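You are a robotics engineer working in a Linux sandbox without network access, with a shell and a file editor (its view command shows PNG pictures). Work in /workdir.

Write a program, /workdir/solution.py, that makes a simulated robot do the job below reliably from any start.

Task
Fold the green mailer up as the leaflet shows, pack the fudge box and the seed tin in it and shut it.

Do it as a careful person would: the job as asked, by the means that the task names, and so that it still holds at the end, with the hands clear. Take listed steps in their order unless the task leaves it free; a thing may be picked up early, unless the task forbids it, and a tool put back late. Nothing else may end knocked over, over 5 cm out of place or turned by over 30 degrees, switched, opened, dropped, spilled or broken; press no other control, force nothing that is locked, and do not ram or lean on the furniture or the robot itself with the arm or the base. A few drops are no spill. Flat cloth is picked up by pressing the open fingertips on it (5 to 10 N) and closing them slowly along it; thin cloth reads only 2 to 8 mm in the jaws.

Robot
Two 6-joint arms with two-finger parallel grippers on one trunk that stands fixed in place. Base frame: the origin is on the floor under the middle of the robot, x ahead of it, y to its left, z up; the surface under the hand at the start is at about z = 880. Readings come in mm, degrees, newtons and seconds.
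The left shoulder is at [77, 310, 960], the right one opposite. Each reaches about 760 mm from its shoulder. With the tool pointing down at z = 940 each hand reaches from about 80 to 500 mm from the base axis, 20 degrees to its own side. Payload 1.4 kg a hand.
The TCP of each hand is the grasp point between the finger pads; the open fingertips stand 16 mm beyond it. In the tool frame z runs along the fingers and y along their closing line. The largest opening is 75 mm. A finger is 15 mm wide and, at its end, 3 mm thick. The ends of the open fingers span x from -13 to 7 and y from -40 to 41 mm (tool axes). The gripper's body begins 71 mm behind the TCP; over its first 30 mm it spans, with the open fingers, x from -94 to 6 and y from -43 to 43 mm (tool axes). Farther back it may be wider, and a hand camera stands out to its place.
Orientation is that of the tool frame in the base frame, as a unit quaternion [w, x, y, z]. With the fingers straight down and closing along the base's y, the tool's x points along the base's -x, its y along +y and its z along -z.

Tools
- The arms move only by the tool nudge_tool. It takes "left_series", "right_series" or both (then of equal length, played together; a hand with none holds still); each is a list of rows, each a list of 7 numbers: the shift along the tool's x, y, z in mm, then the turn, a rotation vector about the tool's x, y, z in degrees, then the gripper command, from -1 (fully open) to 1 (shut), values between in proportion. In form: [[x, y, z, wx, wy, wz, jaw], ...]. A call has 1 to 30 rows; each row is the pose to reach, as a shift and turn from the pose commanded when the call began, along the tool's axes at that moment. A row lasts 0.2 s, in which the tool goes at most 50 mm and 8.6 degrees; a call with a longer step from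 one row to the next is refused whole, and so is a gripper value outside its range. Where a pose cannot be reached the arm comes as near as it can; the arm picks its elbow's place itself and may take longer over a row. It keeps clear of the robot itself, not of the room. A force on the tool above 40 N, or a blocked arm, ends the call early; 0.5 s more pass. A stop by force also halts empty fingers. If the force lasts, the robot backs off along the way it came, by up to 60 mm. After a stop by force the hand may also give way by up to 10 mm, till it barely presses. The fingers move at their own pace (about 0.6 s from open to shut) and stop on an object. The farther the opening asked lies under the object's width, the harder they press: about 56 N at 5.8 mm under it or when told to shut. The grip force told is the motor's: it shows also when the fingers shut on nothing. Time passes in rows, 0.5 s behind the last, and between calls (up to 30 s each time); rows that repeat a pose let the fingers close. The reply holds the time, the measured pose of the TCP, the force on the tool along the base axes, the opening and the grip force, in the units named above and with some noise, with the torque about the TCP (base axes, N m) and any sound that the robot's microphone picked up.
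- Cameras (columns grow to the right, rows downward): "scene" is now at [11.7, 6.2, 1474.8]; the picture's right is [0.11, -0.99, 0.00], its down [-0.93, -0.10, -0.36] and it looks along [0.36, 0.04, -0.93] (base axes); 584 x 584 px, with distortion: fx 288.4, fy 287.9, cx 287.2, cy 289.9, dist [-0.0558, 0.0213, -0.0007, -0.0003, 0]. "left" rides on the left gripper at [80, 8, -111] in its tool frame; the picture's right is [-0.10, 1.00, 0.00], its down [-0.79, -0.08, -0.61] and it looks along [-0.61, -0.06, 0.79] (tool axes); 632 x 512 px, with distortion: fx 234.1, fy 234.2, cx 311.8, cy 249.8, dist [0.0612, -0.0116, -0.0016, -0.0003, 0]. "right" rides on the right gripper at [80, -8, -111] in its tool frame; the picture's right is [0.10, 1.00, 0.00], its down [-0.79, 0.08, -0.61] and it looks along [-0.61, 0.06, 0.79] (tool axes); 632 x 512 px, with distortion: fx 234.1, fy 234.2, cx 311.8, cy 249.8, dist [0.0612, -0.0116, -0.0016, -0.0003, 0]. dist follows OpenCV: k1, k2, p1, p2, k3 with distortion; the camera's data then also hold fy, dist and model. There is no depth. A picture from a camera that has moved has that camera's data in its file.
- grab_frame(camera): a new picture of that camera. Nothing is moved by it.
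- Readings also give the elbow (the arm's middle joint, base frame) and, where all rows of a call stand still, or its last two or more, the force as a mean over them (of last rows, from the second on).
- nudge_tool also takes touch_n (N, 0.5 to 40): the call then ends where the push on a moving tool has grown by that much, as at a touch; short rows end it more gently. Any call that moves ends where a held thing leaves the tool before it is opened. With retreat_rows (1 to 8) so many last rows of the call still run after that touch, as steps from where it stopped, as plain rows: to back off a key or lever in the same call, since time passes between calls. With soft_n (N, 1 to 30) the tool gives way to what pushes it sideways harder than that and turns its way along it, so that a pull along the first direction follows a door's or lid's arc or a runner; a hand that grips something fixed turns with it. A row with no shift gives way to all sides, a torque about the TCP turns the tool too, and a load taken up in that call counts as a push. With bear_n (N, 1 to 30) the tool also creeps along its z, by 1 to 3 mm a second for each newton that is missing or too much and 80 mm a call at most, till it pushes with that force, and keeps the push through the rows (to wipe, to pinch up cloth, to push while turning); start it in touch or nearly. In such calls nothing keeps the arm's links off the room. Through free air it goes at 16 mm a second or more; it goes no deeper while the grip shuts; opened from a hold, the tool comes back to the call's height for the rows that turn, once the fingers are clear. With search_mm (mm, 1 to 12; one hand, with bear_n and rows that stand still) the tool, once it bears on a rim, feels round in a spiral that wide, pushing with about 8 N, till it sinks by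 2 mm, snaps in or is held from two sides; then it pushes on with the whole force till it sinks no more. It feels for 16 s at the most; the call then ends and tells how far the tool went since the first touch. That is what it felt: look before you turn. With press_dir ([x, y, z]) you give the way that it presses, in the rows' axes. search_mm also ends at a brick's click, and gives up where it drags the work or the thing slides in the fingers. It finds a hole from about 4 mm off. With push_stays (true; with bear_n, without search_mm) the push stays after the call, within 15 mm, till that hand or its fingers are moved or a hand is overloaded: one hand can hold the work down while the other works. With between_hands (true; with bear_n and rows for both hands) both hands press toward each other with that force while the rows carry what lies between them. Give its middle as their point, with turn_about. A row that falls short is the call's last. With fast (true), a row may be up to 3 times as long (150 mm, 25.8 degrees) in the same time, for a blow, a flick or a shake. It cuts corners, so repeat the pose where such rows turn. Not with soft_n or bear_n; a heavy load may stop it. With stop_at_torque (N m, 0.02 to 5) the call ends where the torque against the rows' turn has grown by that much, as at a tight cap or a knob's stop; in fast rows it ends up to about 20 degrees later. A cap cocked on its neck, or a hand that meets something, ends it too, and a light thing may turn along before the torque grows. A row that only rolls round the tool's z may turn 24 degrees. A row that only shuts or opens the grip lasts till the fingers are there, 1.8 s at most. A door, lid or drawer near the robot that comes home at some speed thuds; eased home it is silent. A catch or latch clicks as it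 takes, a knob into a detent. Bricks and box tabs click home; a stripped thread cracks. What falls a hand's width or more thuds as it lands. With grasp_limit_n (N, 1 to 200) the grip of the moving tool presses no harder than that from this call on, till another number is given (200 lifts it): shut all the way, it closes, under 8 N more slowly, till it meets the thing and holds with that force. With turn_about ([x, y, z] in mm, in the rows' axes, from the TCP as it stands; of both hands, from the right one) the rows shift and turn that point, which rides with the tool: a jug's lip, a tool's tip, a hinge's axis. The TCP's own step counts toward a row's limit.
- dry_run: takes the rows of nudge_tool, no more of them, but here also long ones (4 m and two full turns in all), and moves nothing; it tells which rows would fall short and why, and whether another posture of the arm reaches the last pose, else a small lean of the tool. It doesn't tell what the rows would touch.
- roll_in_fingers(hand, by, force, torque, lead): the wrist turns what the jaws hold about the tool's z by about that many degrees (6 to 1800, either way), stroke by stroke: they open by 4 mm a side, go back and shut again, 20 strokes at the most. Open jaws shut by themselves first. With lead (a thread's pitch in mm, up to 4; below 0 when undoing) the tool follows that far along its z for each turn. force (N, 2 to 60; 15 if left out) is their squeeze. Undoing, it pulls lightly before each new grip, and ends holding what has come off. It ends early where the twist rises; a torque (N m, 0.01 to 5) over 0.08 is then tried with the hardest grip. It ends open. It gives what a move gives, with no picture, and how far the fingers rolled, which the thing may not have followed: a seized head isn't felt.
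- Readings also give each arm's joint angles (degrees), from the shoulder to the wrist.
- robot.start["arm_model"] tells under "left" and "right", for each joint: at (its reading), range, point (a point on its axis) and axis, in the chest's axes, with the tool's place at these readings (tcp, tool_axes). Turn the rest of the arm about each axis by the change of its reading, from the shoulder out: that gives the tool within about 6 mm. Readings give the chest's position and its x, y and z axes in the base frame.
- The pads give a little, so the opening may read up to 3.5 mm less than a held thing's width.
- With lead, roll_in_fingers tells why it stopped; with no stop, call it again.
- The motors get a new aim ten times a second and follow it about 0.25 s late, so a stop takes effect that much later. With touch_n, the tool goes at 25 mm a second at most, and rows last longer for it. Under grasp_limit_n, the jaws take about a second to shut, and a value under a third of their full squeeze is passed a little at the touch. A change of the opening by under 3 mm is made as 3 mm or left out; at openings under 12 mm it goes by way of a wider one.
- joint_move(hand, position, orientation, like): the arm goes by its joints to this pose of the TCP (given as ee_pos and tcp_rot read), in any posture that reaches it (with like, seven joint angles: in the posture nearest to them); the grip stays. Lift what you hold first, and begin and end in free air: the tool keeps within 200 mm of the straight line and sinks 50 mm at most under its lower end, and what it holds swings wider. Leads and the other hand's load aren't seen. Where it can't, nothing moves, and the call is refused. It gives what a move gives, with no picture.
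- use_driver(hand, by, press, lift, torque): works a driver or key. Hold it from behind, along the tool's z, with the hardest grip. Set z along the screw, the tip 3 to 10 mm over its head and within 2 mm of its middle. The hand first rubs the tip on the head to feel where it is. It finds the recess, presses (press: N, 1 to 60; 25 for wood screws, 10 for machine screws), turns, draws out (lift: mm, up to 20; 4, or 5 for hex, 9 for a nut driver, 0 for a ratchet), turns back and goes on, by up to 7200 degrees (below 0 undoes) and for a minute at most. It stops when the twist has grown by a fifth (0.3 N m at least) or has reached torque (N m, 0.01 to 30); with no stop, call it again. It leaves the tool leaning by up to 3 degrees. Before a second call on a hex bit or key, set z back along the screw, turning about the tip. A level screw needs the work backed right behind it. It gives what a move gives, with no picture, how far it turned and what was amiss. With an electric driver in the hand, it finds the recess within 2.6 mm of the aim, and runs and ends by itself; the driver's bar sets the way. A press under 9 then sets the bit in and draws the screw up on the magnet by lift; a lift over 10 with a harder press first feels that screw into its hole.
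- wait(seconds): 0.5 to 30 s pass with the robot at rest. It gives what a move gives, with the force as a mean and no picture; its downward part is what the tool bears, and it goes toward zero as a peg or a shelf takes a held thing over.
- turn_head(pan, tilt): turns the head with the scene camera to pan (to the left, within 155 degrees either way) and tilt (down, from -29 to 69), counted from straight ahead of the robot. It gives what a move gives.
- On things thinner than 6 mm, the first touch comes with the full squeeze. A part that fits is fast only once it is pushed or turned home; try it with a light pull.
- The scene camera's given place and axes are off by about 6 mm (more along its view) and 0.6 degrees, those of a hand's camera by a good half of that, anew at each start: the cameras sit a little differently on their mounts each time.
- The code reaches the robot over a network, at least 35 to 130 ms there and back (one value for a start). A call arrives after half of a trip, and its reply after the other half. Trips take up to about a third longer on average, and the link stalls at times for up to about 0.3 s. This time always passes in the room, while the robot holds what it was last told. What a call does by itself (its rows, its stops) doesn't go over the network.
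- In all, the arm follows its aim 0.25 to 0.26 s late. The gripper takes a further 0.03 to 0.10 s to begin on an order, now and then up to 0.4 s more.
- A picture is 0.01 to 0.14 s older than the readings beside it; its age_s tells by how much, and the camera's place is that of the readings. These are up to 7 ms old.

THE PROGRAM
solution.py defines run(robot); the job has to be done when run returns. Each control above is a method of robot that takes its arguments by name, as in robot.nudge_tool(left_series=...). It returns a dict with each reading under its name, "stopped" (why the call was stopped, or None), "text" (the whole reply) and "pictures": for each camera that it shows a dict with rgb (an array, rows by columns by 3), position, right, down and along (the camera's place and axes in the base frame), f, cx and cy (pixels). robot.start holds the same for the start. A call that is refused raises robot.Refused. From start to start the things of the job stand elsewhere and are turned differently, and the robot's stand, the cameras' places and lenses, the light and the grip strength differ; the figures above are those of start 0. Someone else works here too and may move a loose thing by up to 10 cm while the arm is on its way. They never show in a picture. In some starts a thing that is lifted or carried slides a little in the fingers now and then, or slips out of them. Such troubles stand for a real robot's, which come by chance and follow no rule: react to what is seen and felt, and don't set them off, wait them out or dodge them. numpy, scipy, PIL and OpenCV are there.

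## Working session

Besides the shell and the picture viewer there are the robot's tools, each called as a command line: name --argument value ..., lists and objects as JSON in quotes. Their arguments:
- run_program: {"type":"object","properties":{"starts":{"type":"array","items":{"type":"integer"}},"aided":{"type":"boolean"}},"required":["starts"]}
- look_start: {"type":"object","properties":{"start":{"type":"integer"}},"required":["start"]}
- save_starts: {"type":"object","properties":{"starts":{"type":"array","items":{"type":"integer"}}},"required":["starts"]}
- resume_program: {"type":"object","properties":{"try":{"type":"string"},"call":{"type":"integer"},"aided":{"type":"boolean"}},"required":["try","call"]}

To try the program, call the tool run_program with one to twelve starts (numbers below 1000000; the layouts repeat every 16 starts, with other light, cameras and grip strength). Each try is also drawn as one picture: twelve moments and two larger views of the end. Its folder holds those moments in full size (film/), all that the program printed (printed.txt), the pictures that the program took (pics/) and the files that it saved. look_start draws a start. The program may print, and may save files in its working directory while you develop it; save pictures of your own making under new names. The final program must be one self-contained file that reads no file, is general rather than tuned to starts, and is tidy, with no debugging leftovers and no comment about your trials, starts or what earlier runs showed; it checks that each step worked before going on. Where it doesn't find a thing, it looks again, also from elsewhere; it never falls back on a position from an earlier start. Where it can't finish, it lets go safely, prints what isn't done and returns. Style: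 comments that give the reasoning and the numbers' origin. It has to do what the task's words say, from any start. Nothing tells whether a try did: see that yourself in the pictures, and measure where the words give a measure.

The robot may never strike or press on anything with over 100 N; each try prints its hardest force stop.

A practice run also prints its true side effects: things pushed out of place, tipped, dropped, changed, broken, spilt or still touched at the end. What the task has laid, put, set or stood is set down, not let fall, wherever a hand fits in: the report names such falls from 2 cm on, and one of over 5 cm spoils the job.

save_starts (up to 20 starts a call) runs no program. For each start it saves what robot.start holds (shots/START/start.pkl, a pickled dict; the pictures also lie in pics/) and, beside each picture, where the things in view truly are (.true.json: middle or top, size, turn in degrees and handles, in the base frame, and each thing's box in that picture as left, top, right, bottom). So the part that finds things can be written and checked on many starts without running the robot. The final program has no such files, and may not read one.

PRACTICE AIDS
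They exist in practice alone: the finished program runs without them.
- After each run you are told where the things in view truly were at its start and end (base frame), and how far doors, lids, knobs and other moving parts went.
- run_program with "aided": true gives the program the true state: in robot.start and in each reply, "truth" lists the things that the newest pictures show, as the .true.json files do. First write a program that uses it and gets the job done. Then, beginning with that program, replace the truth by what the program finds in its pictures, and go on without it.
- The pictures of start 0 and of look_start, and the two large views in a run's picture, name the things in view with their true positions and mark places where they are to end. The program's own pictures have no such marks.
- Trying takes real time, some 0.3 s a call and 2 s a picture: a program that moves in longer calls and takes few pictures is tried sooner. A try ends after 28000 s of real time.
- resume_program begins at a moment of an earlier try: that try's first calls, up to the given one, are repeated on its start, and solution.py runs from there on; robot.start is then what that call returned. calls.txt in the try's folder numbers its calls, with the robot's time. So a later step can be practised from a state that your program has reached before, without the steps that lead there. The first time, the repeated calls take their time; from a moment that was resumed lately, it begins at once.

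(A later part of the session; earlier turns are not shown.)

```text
truly, at the start (base frame, mm): green mailer middle [365.0, 118.0, 741.0], turned -105.0 degrees; fudge box middle [465.0, -172.0, 759.0], turned -11.0 degrees; green mailer inside top [369.0, 117.0, 743.0], turned -105.0 degrees; seed tin middle [441.0, -269.0, 758.0], turned -18.0 degrees; green mailer right front ear middle [237.0, 13.0, 741.0], turned to -0.0 degrees (shut 90.0, open 0.0); green mailer front wall middle [270.0, 143.0, 741.0], turned to 0.0 degrees (shut 90.0, open 0.0); coffee bean beaker middle [440.0, -600.0, 920.0], turned 90.0 degrees; green mailer right outer wall middle [330.0, -18.0, 741.0], turned to 0.0 degrees (shut 90.0, open 0.0); green mailer right wall top middle [320.0, -53.0, 741.0], turned to 0.0 degrees (shut 90.0, open 0.0); green mailer right inner wall middle [311.0, -87.0, 741.0], turned to 0.0 degrees (shut 90.0, open 0.0); green mailer right back ear middle [426.0, -37.0, 741.0], turned to 0.0 degrees (shut 90.0, open 0.0); green mailer back wall middle [461.0, 93.0, 741.0], turned to -0.0 degrees (shut 90.0, open 0.0); green mailer left front ear middle [305.0, 274.0, 741.0], turned to -0.0 degrees (shut 90.0, open 0.0); green mailer left outer wall middle [401.0, 255.0, 741.0], turned to 0.0 degrees (shut 90.0, open 0.0); green mailer left wall top middle [410.0, 289.0, 741.0], turned to 0.0 degrees (shut 90.0, open 0.0); sponge middle [585.0, -505.0, 896.0]
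truly, at the end (base frame, mm): green mailer middle [366.0, 119.0, 741.0], turned -105.0 degrees; fudge box middle [465.0, -172.0, 759.0], turned -11.0 degrees; green mailer inside top [369.0, 118.0, 743.0], turned -105.0 degrees; seed tin middle [441.0, -269.0, 758.0], turned -18.0 degrees; coffee bean beaker middle [440.0, -600.0, 920.0], turned 90.0 degrees; green mailer left inner wall middle [419.0, 324.0, 742.0], turned to 0.0 degrees (shut 90.0, open 0.0); green mailer left front ear middle [305.0, 274.0, 742.0], turned to 0.0 degrees (shut 90.0, open 0.0); green mailer left wall top middle [410.0, 290.0, 742.0], turned to 0.0 degrees (shut 90.0, open 0.0); green mailer left outer wall middle [401.0, 255.0, 742.0], turned to 0.0 degrees (shut 90.0, open 0.0); gift board middle [453.0, -221.0, 744.0], turned -14.0 degrees; sponge middle [585.0, -505.0, 896.0]; green mailer right inner wall middle [312.0, -86.0, 742.0], turned to -0.0 degrees (shut 90.0, open 0.0); green mailer left back ear middle [494.0, 224.0, 742.0], turned to 0.0 degrees (shut 90.0, open 0.0); green mailer front wall middle [270.0, 144.0, 742.0], turned to 0.0 degrees (shut 90.0, open 0.0); green mailer right wall top middle [321.0, -52.0, 742.0], turned to -0.0 degrees (shut 90.0, open 0.0); green mailer right outer wall middle [330.0, -18.0, 742.0], turned to 0.0 degrees (shut 90.0, open 0.0)
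truly, parts that move: green mailer right front ear turns from 90 (shut) to 0 (open) degrees: -0 at the start, -0 to -0 on the way, 0 at the end; green mailer front wall turns from 90 (shut) to 0 (open) degrees: 0 at the start, 0 to 0 on the way, 0 at the end; green mailer right outer wall turns from 90 (shut) to 0 (open) degrees: 0 at the start, 0 to 0 on the way, 0 at the end; green mailer right wall top turns from 90 (shut) to 0 (open) degrees: 0 at the start, 0 to 0 on the way, -0 at the end; green mailer right inner wall turns from 90 (shut) to 0 (open) degrees: 0 at the start, 0 to 0 on the way, -0 at the end; green mailer right back ear turns from 90 (shut) to 0 (open) degrees: 0 at the start, 0 to 0 on the way, 0 at the end; green mailer back wall turns from 90 (shut) to 0 (open) degrees: -0 at the start, -0 to -0 on the way, -0 at the end; green mailer left front ear turns from 90 (shut) to 0 (open) degrees: -0 at the start, -0 to -0 on the way, 0 at the end

start 12: the program ran to its end; ended at 131 s after 110 calls; force stops 0; side effects: none; picture: runs/047_start12/film.png
truly, at the start (base frame, mm): green mailer middle [440.0, 82.0, 741.0], turned -68.0 degrees; fudge box middle [514.0, -257.0, 759.0], turned -104.0 degrees; green mailer inside top [444.0, 84.0, 743.0], turned -68.0 degrees; seed tin middle [419.0, -227.0, 758.0], turned -111.0 degrees; coffee bean beaker middle [390.0, -650.0, 920.0], turned 90.0 degrees; sponge middle [535.0, -555.0, 896.0]; green mailer left inner wall middle [361.0, 279.0, 741.0], turned to 0.0 degrees (shut 90.0, open 0.0); green mailer left wall top middle [374.0, 246.0, 741.0], turned to 0.0 degrees (shut 90.0, open 0.0); green mailer left back ear middle [480.0, 244.0, 741.0], turned to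 0.0 degrees (shut 90.0, open 0.0); green mailer left outer wall middle [387.0, 213.0, 741.0], turned to 0.0 degrees (shut 90.0, open 0.0); green mailer left lid wing middle [578.0, 269.0, 741.0], turned to 0.0 degrees (shut 90.0, open 0.0); green mailer left front ear middle [299.0, 171.0, 741.0], turned to -0.0 degrees (shut 90.0, open 0.0); gift board middle [467.0, -242.0, 744.0], turned -107.0 degrees; grounds cup middle [720.0, -680.0, 920.0], turned 90.0 degrees
truly, at the end (base frame, mm): green mailer middle [440.0, 82.0, 741.0], turned -68.0 degrees; fudge box middle [514.0, -257.0, 759.0], turned -104.0 degrees; green mailer inside top [444.0, 84.0, 743.0], turned -68.0 degrees; seed tin middle [419.0, -227.0, 758.0], turned -111.0 degrees; green mailer left inner wall middle [361.0, 279.0, 741.0], turned to 0.0 degrees (shut 90.0, open 0.0); coffee bean beaker middle [390.0, -650.0, 920.0], turned 90.0 degrees; green mailer left wall top middle [374.0, 246.0, 741.0], turned to 0.0 degrees (shut 90.0, open 0.0); sponge middle [535.0, -555.0, 896.0]; gift board middle [467.0, -242.0, 744.0], turned -107.0 degrees; green mailer left outer wall middle [387.0, 213.0, 741.0], turned to -0.0 degrees (shut 90.0, open 0.0); green mailer left back ear middle [480.0, 244.0, 742.0], turned to 0.0 degrees (shut 90.0, open 0.0); green mailer left front ear middle [299.0, 171.0, 742.0], turned to 0.0 degrees (shut 90.0, open 0.0); green mailer right front ear middle [400.0, -79.0, 742.0], turned to 0.0 degrees (shut 90.0, open 0.0); green mailer left lid wing middle [578.0, 269.0, 742.0], turned to 0.0 degrees (shut 90.0, open 0.0); green mailer right inner wall middle [519.0, -115.0, 742.0], turned to -0.0 degrees (shut 90.0, open 0.0); green mailer right wall top middle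 [506.0, -82.0, 742.0], turned to -0.0 degrees (shut 90.0, open 0.0)
truly, parts that move: green mailer left inner wall turns from 90 (shut) to 0 (open) degrees: 0 at the start, 0 to 0 on the way, 0 at the end; green mailer left wall top turns from 90 (shut) to 0 (open) degrees: 0 at the start, 0 to 0 on the way, 0 at the end; green mailer left back ear turns from 90 (shut) to 0 (open) degrees: 0 at the start, 0 to 0 on the way, 0 at the end; green mailer left outer wall turns from 90 (shut) to 0 (open) degrees: 0 at the start, 0 to 0 on the way, -0 at the end; green mailer left lid wing turns from 90 (shut) to 0 (open) degrees: 0 at the start, 0 to 0 on the way, 0 at the end; green mailer left front ear turns from 90 (shut) to 0 (open) degrees: -0 at the start, -0 to -0 on the way, 0 at the end; green mailer right front ear turns from 90 (shut) to 0 (open) degrees: -0 at the start, -0 to -0 on the way, 0 at the end; green mailer right inner wall turns from 90 (shut) to 0 (open) degrees: 0 at the start, 0 to 0 on the way, -0 at the end

start 13: the program ran to its end; ended at 122 s after 105 calls; force stops 0; side effects: none; picture: runs/047_start13/film.png
truly, at the start (base frame, mm): green mailer middle [466.0, 216.0, 741.0], turned -88.0 degrees; fudge box middle [380.0, -174.0, 759.0], turned 16.0 degrees; green mailer inside top [470.0, 217.0, 743.0], turned -88.0 degrees; seed tin middle [402.0, -271.0, 758.0], turned 9.0 degrees; green mailer front wall middle [367.0, 213.0, 741.0], turned to 0.0 degrees (shut 90.0, open 0.0); green mailer right front ear middle [373.0, 78.0, 741.0], turned to -0.0 degrees (shut 90.0, open 0.0); green mailer right outer wall middle [471.0, 75.0, 741.0], turned to 0.0 degrees (shut 90.0, open 0.0); gift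 board middle [391.0, -222.0, 744.0], turned 13.0 degrees; green mailer left front ear middle [363.0, 347.0, 741.0], turned to -0.0 degrees (shut 90.0, open 0.0); green mailer right inner wall middle [474.0, 4.0, 741.0], turned to 0.0 degrees (shut 90.0, open 0.0); green mailer right wall top middle [473.0, 40.0, 741.0], turned to 0.0 degrees (shut 90.0, open 0.0); green mailer left outer wall middle [460.0, 357.0, 741.0], turned to 0.0 degrees (shut 90.0, open 0.0); green mailer back wall middle [565.0, 220.0, 741.0], turned to -0.0 degrees (shut 90.0, open 0.0); green mailer right back ear middle [569.0, 85.0, 741.0], turned to 0.0 degrees (shut 90.0, open 0.0); green mailer left wall top middle [459.0, 393.0, 741.0], turned to 0.0 degrees (shut 90.0, open 0.0); green mailer left back ear middle [558.0, 355.0, 741.0], turned to 0.0 degrees (shut 90.0, open 0.0)
truly, at the end (base frame, mm): green mailer middle [468.0, 218.0, 742.0], turned -88.0 degrees; fudge box middle [380.0, -174.0, 759.0], turned 16.0 degrees; green mailer inside top [472.0, 219.0, 743.0], turned -88.0 degrees; seed tin middle [402.0, -271.0, 758.0], turned 9.0 degrees; green mailer left front ear middle [365.0, 349.0, 742.0], turned to 0.0 degrees (shut 90.0, open 0.0); green mailer left inner wall middle [459.0, 430.0, 742.0], turned to -0.0 degrees (shut 90.0, open 0.0); coffee bean beaker middle [440.0, -600.0, 920.0], turned 90.0 degrees; green mailer left wall top middle [461.0, 395.0, 742.0], turned to 0.0 degrees (shut 90.0, open 0.0); green mailer left outer wall middle [462.0, 359.0, 742.0], turned to 0.0 degrees (shut 90.0, open 0.0); gift board middle [391.0, -222.0, 744.0], turned 13.0 degrees; sponge middle [585.0, -505.0, 896.0]; green mailer front wall middle [369.0, 215.0, 742.0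], turned to 0.0 degrees (shut 90.0, open 0.0); green mailer left back ear middle [560.0, 357.0, 742.0], turned to 0.0 degrees (shut 90.0, open 0.0); green mailer back wall middle [567.0, 222.0, 742.0], turned to -0.0 degrees (shut 90.0, open 0.0); green mailer left lid wing middle [661.0, 348.0, 742.0], turned to 0.0 degrees (shut 90.0, open 0.0)
truly, parts that move: green mailer front wall turns from 90 (shut) to 0 (open) degrees: 0 at the start, 0 to 0 on the way, 0 at the end; green mailer right front ear turns from 90 (shut) to 0 (open) degrees: -0 at the start, -0 to -0 on the way, 0 at the end; green mailer right outer wall turns from 90 (shut) to 0 (open) degrees: 0 at the start, 0 to 0 on the way, 0 at the end; green mailer left front ear turns from 90 (shut) to 0 (open) degrees: -0 at the start, -0 to -0 on the way, 0 at the end; green mailer right inner wall turns from 90 (shut) to 0 (open) degrees: 0 at the start, 0 to 0 on the way, -0 at the end; green mailer right wall top turns from 90 (shut) to 0 (open) degrees: 0 at the start, 0 to 0 on the way, -0 at the end; green mailer left outer wall turns from 90 (shut) to 0 (open) degrees: 0 at the start, 0 to 0 on the way, 0 at the end; green mailer back wall turns from 90 (shut) to 0 (open) degrees: -0 at the start, -0 to -0 on the way, -0 at the end
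```

```bash
cd /workdir/runs; for d in 047_*; do echo $d $(ls $d/pics/*.png | wc -l); grep -h "touch\|>>" $d/log.txt | cut -c1-110; done
```

```text
047_start0 37
   >> ["stopped in row 11 (left hand): the force on the tool changed by as much as was asked; the commanded po
[49 56.1] touch l:[-29.2  -1.5   3.5] d[0. 0. 0.] F[1 1 2] w0.0 M[352, 92, 741] -76.0 0 
   >> ["stopped in row 9 (left hand): the force on the tool changed by as much as was asked; the commanded pos
[54 62.6] touch l:[-31.4   0.8   7.9] d[0. 0. 0.] F[-2  0  4] w0.0 M[352, 92, 741] -76.0 0 
   >> ["stopped in row 9 (right hand): the force on the tool changed by as much as was asked; the commanded po
[102 122.7] touch r:[28.3 -5.4  8.9] d[0. 0. 0.] F[-4  4  1] w0.0 M[352, 92, 741] -76.0 0 
   >> ["stopped in row 10 (right hand): the force on the tool changed by as much as was asked; the commanded p
[107 129.3] touch r:[30.6  0.2  6.6] d[0. 0. 0.] F[ 1 -2  4] w0.0 M[352, 92, 741] -76.0 0 
047_start1 37
   >> ["stopped in row 11 (left hand): the force on the tool changed by as much as was asked; the commanded po
[49 54.2] touch l:[-30.5   0.5   1.4] d[0. 0. 0.] F[1 0 1] w0.0 M[369, 151, 741] -92.0 0 
   >> ["stopped in row 9 (left hand): the force on the tool changed by as much as was asked; the commanded pos
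[54 60.5] touch l:[-29.6  -0.5   7.5] d[0. 0. 0.] F[-2  1  3] w0.0 M[369, 151, 741] -92.0 0 
   >> ["stopped in row 12 (right hand): the force on the tool changed by as much as was asked; the commanded p
[102 115.1] touch r:[82.2  2.9  4.2] d[0. 0. 0.] F[-4  1  1] w0.0 M[369, 151, 741] -92.0 0 
   >> ["stopped in row 11 (right hand): the force on the tool changed by as much as was asked; the commanded p
[107 121.7] touch r:[29.1 -0.   2.4] d[0. 0. 0.] F[0 0 1] w0.0 M[369, 152, 741] -92.0 0 
047_start10 37
   >> ["stopped in row 11 (left hand): the force on the tool changed by as much as was asked; the commanded po
[49 53.2] touch l:[-29.8  -0.8   2. ] d[0. 0. 0.] F[2 4 2] w0.0 M[365, 118, 741] -105.0 0 
   >> ["stopped in row 10 (left hand): the force on the tool changed by as much as was asked; the commanded po
[54 59.7] touch l:[-30.2   1.3   7.7] d[0. 0. 0.] F[-1  0  2] w0.0 M[365, 118, 741] -105.0 0 
   >> ["stopped in row 12 (right hand): the force on the tool changed by as much as was asked; the commanded p
[102 114.3] touch r:[79.5 -4.2  4.3] d[0. 0. 0.] F[-4  2  3] w0.0 M[365, 118, 741] -105.0 0 
   >> ["stopped in row 9 (right hand): the force on the tool changed by as much as was asked; the commanded po
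[107 120.6] touch r:[31.   0.9  9.2] d[0. 0. 0.] F[1 0 2] w0.0 M[366, 119, 741] -105.0 0 
047_start12 37
   >> ["stopped in row 11 (left hand): the force on the tool changed by as much as was asked; the commanded po
[49 61.9] touch l:[-29.3  -1.2   2.8] d[0. 0. 0.] F[-1  0  3] w0.0 M[440, 82, 741] -68.0 0 
   >> ["stopped in row 8 (left hand): the force on the tool changed by as much as was asked; the commanded pos
[54 68.0] touch l:[-31.2   0.7   9.8] d[0. 0. 0.] F[0 1 4] w0.0 M[440, 82, 741] -68.0 0 
   >> ["stopped in row 10 (right hand): the force on the tool changed by as much as was asked; the commanded p
[102 120.2] touch r:[76.6 -1.3 10.7] d[0. 0. 0.] F[-1  2  3] w0.0 M[440, 82, 741] -68.0 0 
   >> ["stopped in row 6 (right hand): the force on the tool changed by as much as was asked; the commanded po
[107 126.2] touch r:[29.4  0.1 16.6] d[0. 0. 0.] F[0 2 2] w0.0 M[440, 82, 741] -68.0 0 
047_start13 36
   >> ["stopped in row 11 (left hand): the force on the tool changed by as much as was asked; the commanded po
[49 56.2] touch l:[-28.8   0.6   3.9] d[0. 0. 0.] F[-1 -2  2] w0.0 M[466, 216, 741] -88.0 0 
   >> ["stopped in row 11 (left hand): the force on the tool changed by as much as was asked; the commanded po
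[54 63.0] touch l:[-30.8  -0.5   5.2] d[0. 0. 0.] F[-2  3  2] w0.0 M[466, 216, 741] -88.0 0 
   >> ["stopped in row 12 (right hand): the force on the tool changed by as much as was asked; the commanded p
[102 116.7] touch r:[80.7  5.1  4.2] d[0. 0. 0.] F[-2  2  1] w0.0 M[468, 219, 741] -88.0 0 
047_start2 36
   >> ["stopped in row 12 (left hand): the force on the tool changed by as much as was asked; the commanded po
[49 55.5] touch l:[-30.8  -1.2   2.6] d[0. 0. 0.] F[4 0 2] w0.0 M[428, 110, 741] -31.0 0 
   >> ["stopped in row 6 (left hand): the force on the tool changed by as much as was asked; the commanded pos
[54 61.1] touch l:[-30.4   0.9  13.9] d[0. 0. 0.] F[0 0 4] w0.0 M[428, 110, 741] -31.0 0 
   >> ["stopped in row 7 (right hand): the force on the tool changed by as much as was asked; the commanded po
[102 114.0] touch r:[30.4 -2.8 11.2] d[0. 0. 0.] F[1 2 1] w0.0 M[428, 110, 741] -31.0 0 
047_start3 37
   >> ["stopped in row 11 (left hand): the force on the tool changed by as much as was asked; the commanded po
[49 51.9] touch l:[-30.5   0.1   3.7] d[0. 0. 0.] F[0 1 3] w0.0 M[331, 84, 741] -59.0 0 
   >> ["stopped in row 5 (left hand): the force on the tool changed by as much as was asked; the commanded pos
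[54 57.4] touch l:[-30.   -0.4  17.9] d[0. 0. 0.] F[-1  0  3] w0.0 M[331, 84, 741] -59.0 0 
   >> ["stopped in row 12 (right hand): the force on the tool changed by as much as was asked; the commanded p
[102 110.8] touch r:[28.1 -1.9  4.6] d[0. 0. 0.] F[ 0 -1  2] w0.0 M[331, 84, 741] -59.0 0 
   >> ["stopped in row 11 (right hand): the force on the tool changed by as much as was asked; the commanded p
[107 117.8] touch r:[29.2  0.8  6.2] d[0. 0. 0.] F[1 5 3] w0.0 M[331, 84, 741] -59.0 0 
047_start4 35
   >> ["stopped in row 11 (left hand): the force on the tool changed by as much as was asked; the commanded po
[49 57.4] touch l:[-29.9   0.1   4. ] d[0. 0. 0.] F[1 1 2] w0.0 M[484, 166, 741] -62.0 0 
   >> ["stopped in row 7 (left hand): the force on the tool changed by as much as was asked; the commanded pos
[54 63.2] touch l:[-29.6  -0.3  15.6] d[0. 0. 0.] F[0 2 2] w0.0 M[484, 166, 741] -62.0 0 
047_start5 37
   >> ["stopped in row 11 (left hand): the force on the tool changed by as much as was asked; the commanded po
[49 58.6] touch l:[-29.1  -0.9   3. ] d[0. 0. 0.] F[1 0 3] w0.0 M[310, 138, 741] -79.0 0 
   >> ["stopped in row 7 (left hand): the force on the tool changed by as much as was asked; the commanded pos
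[54 64.5] touch l:[-30.6   0.5  10.4] d[0. 0. 0.] F[-1 -1  1] w0.0 M[310, 138, 741] -79.0 0 
   >> ["stopped in row 11 (right hand): the force on the tool changed by as much as was asked; the commanded p
[102 117.7] touch r:[79.5 -4.7  5.7] d[0. 0. 0.] F[ 3 -3  1] w0.0 M[310, 138, 741] -79.0 0 
   >> ["stopped in row 9 (right hand): the force on the tool changed by as much as was asked; the commanded po
[107 124.0] touch r:[29.7  0.   9.5] d[0. 0. 0.] F[-1  4  2] w0.0 M[310, 138, 741] -79.0 0 
047_start6 37
   >> ["stopped in row 12 (left hand): the force on the tool changed by as much as was asked; the commanded po
[49 62.1] touch l:[-28.9  -0.6   2.5] d[0. 0. 0.] F[1 0 2] w0.0 M[430, 118, 741] -112.0 0 
   >> ["stopped in row 11 (left hand): the force on the tool changed by as much as was asked; the commanded po
[54 69.0] touch l:[-29.9   1.    8. ] d[0. 0. 0.] F[-1  3  2] w0.0 M[430, 118, 741] -112.0 0 
   >> ["stopped in row 11 (right hand): the force on the tool changed by as much as was asked; the commanded p
[102 125.8] touch r:[79.2 -0.7  6.8] d[0. 0. 0.] F[-5  2  3] w0.0 M[430, 118, 741] -112.0 0 
   >> ["stopped in row 9 (right hand): the force on the tool changed by as much as was asked; the commanded po
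[107 132.8] touch r:[30.8  0.5  9.5] d[0. 0. 0.] F[ 1 -1  2] w0.0 M[430, 119, 741] -112.0 0 
047_start7 37
   >> ["stopped in row 11 (left hand): the force on the tool changed by as much as was asked; the commanded po
[49 50.4] touch l:[-29.7  -0.5   3.1] d[0. 0. 0.] F[ 2 -1  1] w0.0 M[334, 149, 741] -77.0 0 
   >> ["stopped in row 11 (left hand): the force on the tool changed by as much as was asked; the commanded po
[54 57.0] touch l:[-30.   -1.3   0. ] d[0. 0. 0.] F[-1  1  3] w0.0 M[334, 149, 741] -77.0 0 
   >> ["stopped in row 11 (right hand): the force on the tool changed by as much as was asked; the commanded p
[102 109.3] touch r:[79.1 -2.5  7.6] d[0. 0. 0.] F[-5  4  1] w0.0 M[334, 149, 741] -77.0 0 
   >> ["stopped in row 8 (right hand): the force on the tool changed by as much as was asked; the commanded po
[107 115.3] touch r:[29.8 -2.3 10. ] d[0. 0. 0.] F[0 1 2] w0.0 M[334, 149, 741] -77.0 0 
047_start8 37
   >> ["stopped in row 12 (left hand): the force on the tool changed by as much as was asked; the commanded po
[49 54.2] touch l:[-30.2  -0.7   1.1] d[0. 0. 0.] F[0 0 3] w0.0 M[329, 183, 741] -98.0 0 
   >> ["stopped in row 9 (left hand): the force on the tool changed by as much as was asked; the commanded pos
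[54 60.3] touch l:[-29.7   0.4   9.1] d[0. 0. 0.] F[-2  1  3] w0.0 M[329, 183, 741] -98.0 0 
   >> ["stopped in row 10 (right hand): the force on the tool changed by as much as was asked; the commanded p
[102 117.7] touch r:[79.9 -2.7  7.2] d[0. 0. 0.] F[2 0 2] w0.0 M[329, 183, 741] -98.0 0 
   >> ["stopped in row 7 (right hand): the force on the tool changed by as much as was asked; the commanded po
[107 123.6] touch r:[30.7  0.8 13.3] d[0. 0. 0.] F[ 1 -1  2] w0.0 M[329, 183, 741] -98.0 0 
```

```bash
cd /workdir; ls; ls dev; wc -l dev/*.py | tail -60; nproc; free -g
```

```text
dev
pics
runs
shots
solution.py
start0
v
camlib.py
clear.py
e1.py
e10.py
e11.py
e12.py
e13.py
e14.py
e15.py
e16.py
e17.py
e18.py
e19.py
e2.py
e20.py
e21.py
e22.py
e23.py
e24.py
e25.py
e26.py
e27.py
e28.py
e29.py
e3.py
e30.py
e31.py
e32.py
e33.py
e34.py
e35.py
e36.py
e37.py
e4.py
e5.py
e6.py
e7.py
e8.py
e9.py
fing.py
fit0.pkl
fit0.py
fit1.py
fviews.pkl
geo.py
kin.py
lab.py
lg
mk.py
mont.py
mot.py
off.py
p1.py
p10.py
p11.py
p12.py
p13.py
p14.py
p2.py
p3.py
p4.py
p5.py
p6.py
p7.py
p8.py
p9.py
plan.py
plan_views.py
probe1.py
probe2.py
setup.py
steps.py
stiff.py
t1.py
t2.py
t3.py
t4.py
t5.py
t6.py
t7.py
tips.py
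vis.py
    13 dev/e26.py
    12 dev/e27.py
     8 dev/e28.py
     9 dev/e29.py
    20 dev/e3.py
    11 dev/e30.py
     6 dev/e31.py
    11 dev/e32.py
    10 dev/e33.py
    15 dev/e34.py
    11 dev/e35.py
    12 dev/e36.py
    28 dev/e37.py
    26 dev/e4.py
    19 dev/e5.py
    17 dev/e6.py
    16 dev/e7.py
    16 dev/e8.py
    25 dev/e9.py
    28 dev/fing.py
    67 dev/fit0.py
    36 dev/fit1.py
    44 dev/geo.py
    66 dev/kin.py
    50 dev/lab.py
     8 dev/mk.py
    12 dev/mont.py
   107 dev/mot.py
    83 dev/off.py
     9 dev/p1.py
    10 dev/p10.py
    18 dev/p11.py
    14 dev/p12.py
    10 dev/p13.py
    11 dev/p14.py
    18 dev/p2.py
     8 dev/p3.py
     4 dev/p4.py
     7 dev/p5.py
    11 dev/p6.py
    11 dev/p7.py
    17 dev/p8.py
    17 dev/p9.py
    71 dev/plan.py
    44 dev/plan_views.py
    33 dev/probe1.py
    46 dev/probe2.py
    53 dev/setup.py
    76 dev/steps.py
    17 dev/stiff.py
    12 dev/t1.py
    19 dev/t2.py
    17 dev/t3.py
    11 dev/t4.py
     7 dev/t5.py
     8 dev/t6.py
    15 dev/t7.py
    22 dev/tips.py
   181 dev/vis.py
  1971 total
2
               total        used        free      shared  buff/cache   available
Mem:               3           0           3           0           0           3
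Swap:              0           0           0
```

```bash
cd /workdir/dev; cat mk.py; echo ------; cat kin.py; echo ------; cat clear.py; echo -----; cat mot.py
```

```text
import sys, pickle, os
script = sys.argv[1]; st = None
if len(sys.argv) > 2:
    f = f'/workdir/runs/{sys.argv[2]}/state.pkl'; n = int(sys.argv[3])
    st = pickle.load(open(f, 'rb')).get(n) if os.path.exists(f) else None
    if st is None: print('no saved state'); st = dict(n=n)
src = f'STATE = {st!r}\n' + ''.join(open(f).read() for f in ['kin.py', 'clear.py', 'mot.py', 'vis.py', 'setup.py', 'lab.py', 'geo.py', 'plan.py', 'steps.py', script])
open('../solution.py', 'w').write(src); compile(src, 's', 'exec')
------
import numpy as np
from scipy.spatial.transform import Rotation as Rot

def unit(v):
    v = np.asarray(v, float)
    return v / np.linalg.norm(v)

def rotv(axis, deg):
    return Rot.from_rotvec(unit(axis) * np.radians(deg)).as_matrix()

def pose(R, p):
    T = np.eye(4); T[:3, :3] = R; T[:3, 3] = p
    return T

def inv(T):
    return pose(T[:3, :3].T, -T[:3, :3].T @ T[:3, 3])

def quat2R(q):
    return Rot.from_quat([q[1], q[2], q[3], q[0]]).as_matrix()

def R2quat(R):
    q = Rot.from_matrix(R).as_quat()
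    return [float(q[3]), float(q[0]), float(q[1]), float(q[2])]

def rvec(R):
    return np.degrees(Rot.from_matrix(R).as_rotvec())

SIDE = {'left': 1, 'right': -1}
LO = np.array([-148, -88, 2, -88, 2, -118.]); HI = np.array([173, 118, 175, 88, 178, 118.])

def fk(hand, q, links=False):
    s = SIDE[hand]
    pts = np.array([[60, 300*s, 919.1], [80, 300*s, 960], [80, 300*s, 1224], [325, 300*s, 1284], [399, 300*s, 1284], [434.3, 300*s, 1284]])
    axs = np.array([[0, 0, -s], [0, 1, 0], [0, 1, 0], [0, 1, 0], [0, 0, s], [-s, 0, 0]], float)
    q0 = [0, 0, 90, 0, 90, 0]
    T = np.eye(4); P = []; A = []
    for p, a, v, v0 in zip(pts, axs, q, q0):
        P.append(T[:3, :3] @ p + T[:3, 3]); A.append(T[:3, :3] @ a)
        R = rotv(a, v - v0)
        T = T @ pose(R, p - R @ p)
    T = T @ pose(np.array([[0, 0, 1], [0, 1, 0], [-1, 0, 0.]]), [565.3, 300*s, 1240])
    return (T, np.array(P), np.array(A)) if links else T

def ik(hand, T):
    """joint angles (6) and the margin to the nearest limit in degrees (negative: out of reach)"""
    s = SIDE[hand]
    x, z, p = T[:3, 0], T[:3, 2], T[:3, 3]
    w = p - 44 * x - 166.3 * z - [60, 300 * s, 960]
    az = np.arctan2(w[1], w[0])
    e = np.array([np.cos(az), np.sin(az), 0]); n = np.array([-e[1], e[0], 0]); k = np.array([0, 0, 1.])
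    pitch = np.arctan2(-z[2], z @ e)
    yaw = np.arcsin(np.clip(z @ n, -1, 1))
    r = np.hypot(w[0], w[1]) - 20 - 74 * np.cos(pitch); h = w[2] + 74 * np.sin(pitch)
    L1, L2 = 264., np.hypot(245, 60); D = np.hypot(r, h)
    c = (D * D - L1 * L1 - L2 * L2) / (2 * L1 * L2)
    bend = np.arccos(np.clip(c, -1, 1))
    q2 = np.arctan2(r, h) - np.arctan2(L2 * np.sin(bend), L1 + L2 * np.cos(bend))
    q3 = bend + np.arctan2(60, 245)
    q4 = pitch - (q2 + q3 - np.pi / 2)
    d = e * np.cos(pitch) - k * np.sin(pitch)
    x0 = np.cross(n, d); y0 = np.cross(z, x0)
    roll = np.arctan2(x @ y0, x @ x0)
    q = np.degrees([-s * az, q2, q3, q4, np.pi / 2 + s * yaw, -s * roll])
    q[3] = (q[3] + 180) % 360 - 180
    m = min((q - LO).min(), (HI - q).min(), (L1 + L2 - D) / 1.5)
    return q, m
------

def hull(h, T):
    """spheres (centres, radii) that cover a hand with shut fingers, its camera, wrist and forearm"""
    s = SIDE[h]
    own = [(0, 0, 12, 6), (-4, 0, -4, 11), (-10, 0, -22, 16), (-17, 0, -42, 23), (87, 8 * s, -121, 22), (45, 0, -135, 12),
           (-44, 0, -105, 32), (-44, 0, -135, 32), (-44, 0, -166, 35)] + [(x, y, -76, 17) for x in (-78, -44, -10) for y in (-28, 0, 28)]
    own = np.array(own, float); P = fk(h, ik(h, T)[0], True)[1]
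    arm = [P[4], P[3]] + [P[3] + (P[2] - P[3]) * t for t in (.2, .4, .6)]
    return np.vstack([own[:, :3] @ T[:3, :3].T + T[:3, 3], arm]), np.concatenate([own[:, 3], [35] * 5])

def gap_between(A, B):
    (a, r), (c, t) = hull('left', A), hull('right', B)
    d = np.linalg.norm(a[:, None] - c, axis=2) - r[:, None] - t
    return d.min(), np.unravel_index(d.argmin(), d.shape)

def gap_to_plate(h, T):
    a, r = hull(h, T)
    d = np.linalg.norm(np.maximum(np.abs(a - [32, 0, 883]) - [113, 420, 10], 0), axis=1) - r
    return d.min(), d.argmin()
-----

import time, pickle, builtins
def print(*a):
    with open('log.txt', 'a') as f: builtins.print(*a, file=f)
np.set_printoptions(precision=1, suppress=True, linewidth=220)

def dT(x):
    return pose(Rot.from_rotvec(np.radians(x[3:])).as_matrix(), x[:3])

def tool(zdir, xhint):
    z = unit(zdir); x = unit(np.asarray(xhint, float) - z * (z @ xhint))
    return np.array([x, np.cross(z, x), z]).T

def between(A, B, t):
    return pose(A[:3, :3] @ Rot.from_rotvec(np.radians(rvec(A[:3, :3].T @ B[:3, :3])) * t).as_matrix(), A[:3, 3] + t * (B[:3, 3] - A[:3, 3]))

CAL0 = {'left': ([0.05,0.86,-0.06,0.03,0.29,2.86],[0.73,1.75,0.45,-0.27,0.38,0.19],[2.26,2.52,-1.53,0.28,-0.88,0]),
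        'right': ([-0.64,1.09,-0.48,-1.06,-2.32,-1.17],[-3.04,-0.22,2.9,-0.26,-0.16,0],[-4.31,-2.61,-2.11,-0.46,-0.96,-0.02])}

class Bot:
    def __init__(s, robot, cal=CAL0):
        s.robot = robot; s.r = robot.start; s.cal = cal; s.n = 0; s.t0 = time.time(); s.ang = {}; s.loud = False; s.truth = {}
        s.cmd = {h: s.reading(h) for h in SIDE}
        s.jaw = {h: 1 - 2 * min(s.r[h + '_width'], 75) / 75 for h in SIDE}
        s.note(s.r); s.mem = {}; s.states = {}; s.recs = {}
        if STATE:
            s.n = STATE['n']
            if 'cmd' in STATE: s.cmd = {h: np.array(T) for h, T in STATE['cmd'].items()}; s.jaw = dict(STATE['jaw']); s.mem = STATE['mem']; s.ang = {**STATE.get('ang', {}), **s.ang}
    def keep(s):
        s.states[s.n] = dict(n=s.n, cmd={h: T.tolist() for h, T in s.cmd.items()}, jaw={h: float(j) for h, j in s.jaw.items()}, mem=eval(repr(s.mem)), ang=dict(s.ang))
        s.recs[s.n] = {k: v for k, v in s.r.items() if k not in ('pictures', 'text', 'arm_model')}
        pickle.dump(s.recs, open('recs.pkl', 'wb'))
        pickle.dump(s.states, open('state.pkl', 'wb'))
    def reading(s, h):
        return pose(quat2R(s.r[h + '_tcp_rot']), s.r[h + '_ee_pos'])
    def base(s, h):
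        B = pose(np.eye(3), [60, 300 * SIDE[h], 920])
        return B @ dT(s.cal[h][2]) @ inv(B)
    def true(s, h, Tr):
        return s.base(h) @ fk(h, ik(h, Tr)[0] + s.cal[h][0])
    def told(s, h, T):
        q, m = ik(h, inv(s.base(h)) @ T)
        if m < -1: raise ValueError(f'out of reach {h} {q} {m}')
        return fk(h, q - s.cal[h][0])
    def aim(s, h): return s.true(h, s.cmd[h])
    def at(s, h): return s.true(h, s.reading(h))
    def note(s, r):
        s.fresh = {}
        for t in r.get('truth', []):
            s.truth[t['name']] = t
            if 'now' in t: s.ang[t['name'][13:]] = s.fresh[t['name'][13:]] = t['now']
    def call(s, name, **k):
        r = getattr(s.robot, name)(**k); s.n += 1; s.note(r)
        if 'left_ee_pos' in r: s.r = r
        s.keep()
        return r
    def snap(s, *cams):
        return [s.call('grab_frame', camera=c)['pictures'][c] for c in cams]
    def rows(s, series, **opt):
        n = len(next(iter(series.values())))
        now = lambda h, i: series[h][i][0] if h in series else s.cmd[h]
        s.gaps = (min(gap_between(now('left', i), now('right', i))[0] for i in range(n)), min(gap_to_plate(h, T)[0] for h in series for T, _ in series[h]),
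                  min(ik(h, T)[1] for h in series for T, _ in series[h]))
        if s.gaps[0] < 50 or s.gaps[1] < 50 or s.gaps[2] < 5: print('   gaps arm/plate/joint', np.round(s.gaps))
        if 'green mailer' in s.truth:
            for h, ser in series.items():
                hit = sweep(h, [s.true(h, T) for T, _ in ser], [37.5 * (1 - j) for _, j in ser], mailer(s), {NAMES[k]: a for k, a in s.ang.items() if k in NAMES})
                hit = {k: v for k, v in hit.items() if s.loud or not k.startswith('finger')}
                if hit: print('   near', h[0], len(ser), ' '.join(f'{k}:{d}@{i}' for k, (d, i) in hit.items()))
        for i in range(0, n, 30):
            k = {}
            for h, ser in series.items():
                A = inv(s.cmd[h]); k[h + '_series'] = [[*map(float, (A @ T)[:3, 3]), *map(float, rvec((A @ T)[:3, :3])), float(j)] for T, j in ser[i:i + 30]]
            r = s.call('nudge_tool', **k, **opt)
            extra = [l for l in r['text'].split('\n') if not l.startswith(('t:', 'left_', 'right_', 'chest', 'head')) and 'joints allow' not in l]
            if extra: print('   >>', extra)
            for h, ser in series.items():
                s.cmd[h], s.jaw[h] = ser[i:i + 30][-1]
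                if r['stopped']: s.cmd[h] = s.reading(h)
                elif h + ' hand out of reach' in r['text']: s.cmd[h] = s.reading(h)
            s.keep()
            if r['stopped']: return r['stopped']
    def go(s, step=20, turn=7, hold=0, **kw):
        """kw: left=[waypoints], right=[...]; a waypoint is a true pose or (pose, jaw)."""
        paths = {h: kw.pop(h) for h in list(kw) if h in SIDE}
        series = {}
        for h, way in paths.items():
            A, j = s.aim(h), s.jaw[h]; ser = []
            for w in way:
                B, j = w if isinstance(w, tuple) else (w, j)
                n = int(max(1, np.ceil(np.linalg.norm(B[:3, 3] - A[:3, 3]) / step), np.ceil(np.linalg.norm(rvec(A[:3, :3].T @ B[:3, :3])) / turn)))
                ser += [(s.told(h, between(A, B, (i + 1) / n)), j) for i in range(n)]; A = B
            series[h] = ser
        n = max(map(len, series.values())) + hold
        for h in series: series[h] += [series[h][-1]] * (n - len(series[h]))
        return s.rows(series, **kw)
    def say(s, label, M=np.eye(4), hands=SIDE, y=0.):
        Mi = inv(M); out = ''
        for h in hands:
            tip = lambda T: (Mi @ T @ [0, y, 16, 1])[:3]
            out += f" {h[0]}:{tip(s.at(h))} d{tip(s.aim(h)) - tip(s.at(h))} F{(Mi[:3, :3] @ s.r[h + '_force']).round().astype(int)} w{s.r[h + '_width']}"
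        m = s.truth.get('green mailer', {})
        short = lambda n: ''.join(w[0] for w in n.split()).upper()
        print(f"[{s.n} {s.r['t']}] {label}{out} M{[int(x) for x in m.get('centre', [])]} {m.get('yaw')} {m.get('tilt')} " + ' '.join(f"{short(n)}={a:.1f}" for n, a in sorted(s.fresh.items()) if abs(a) > 0.25))

def tipped(R, p):
    return pose(R, np.asarray(p, float) - 16 * R[:, 2])
```

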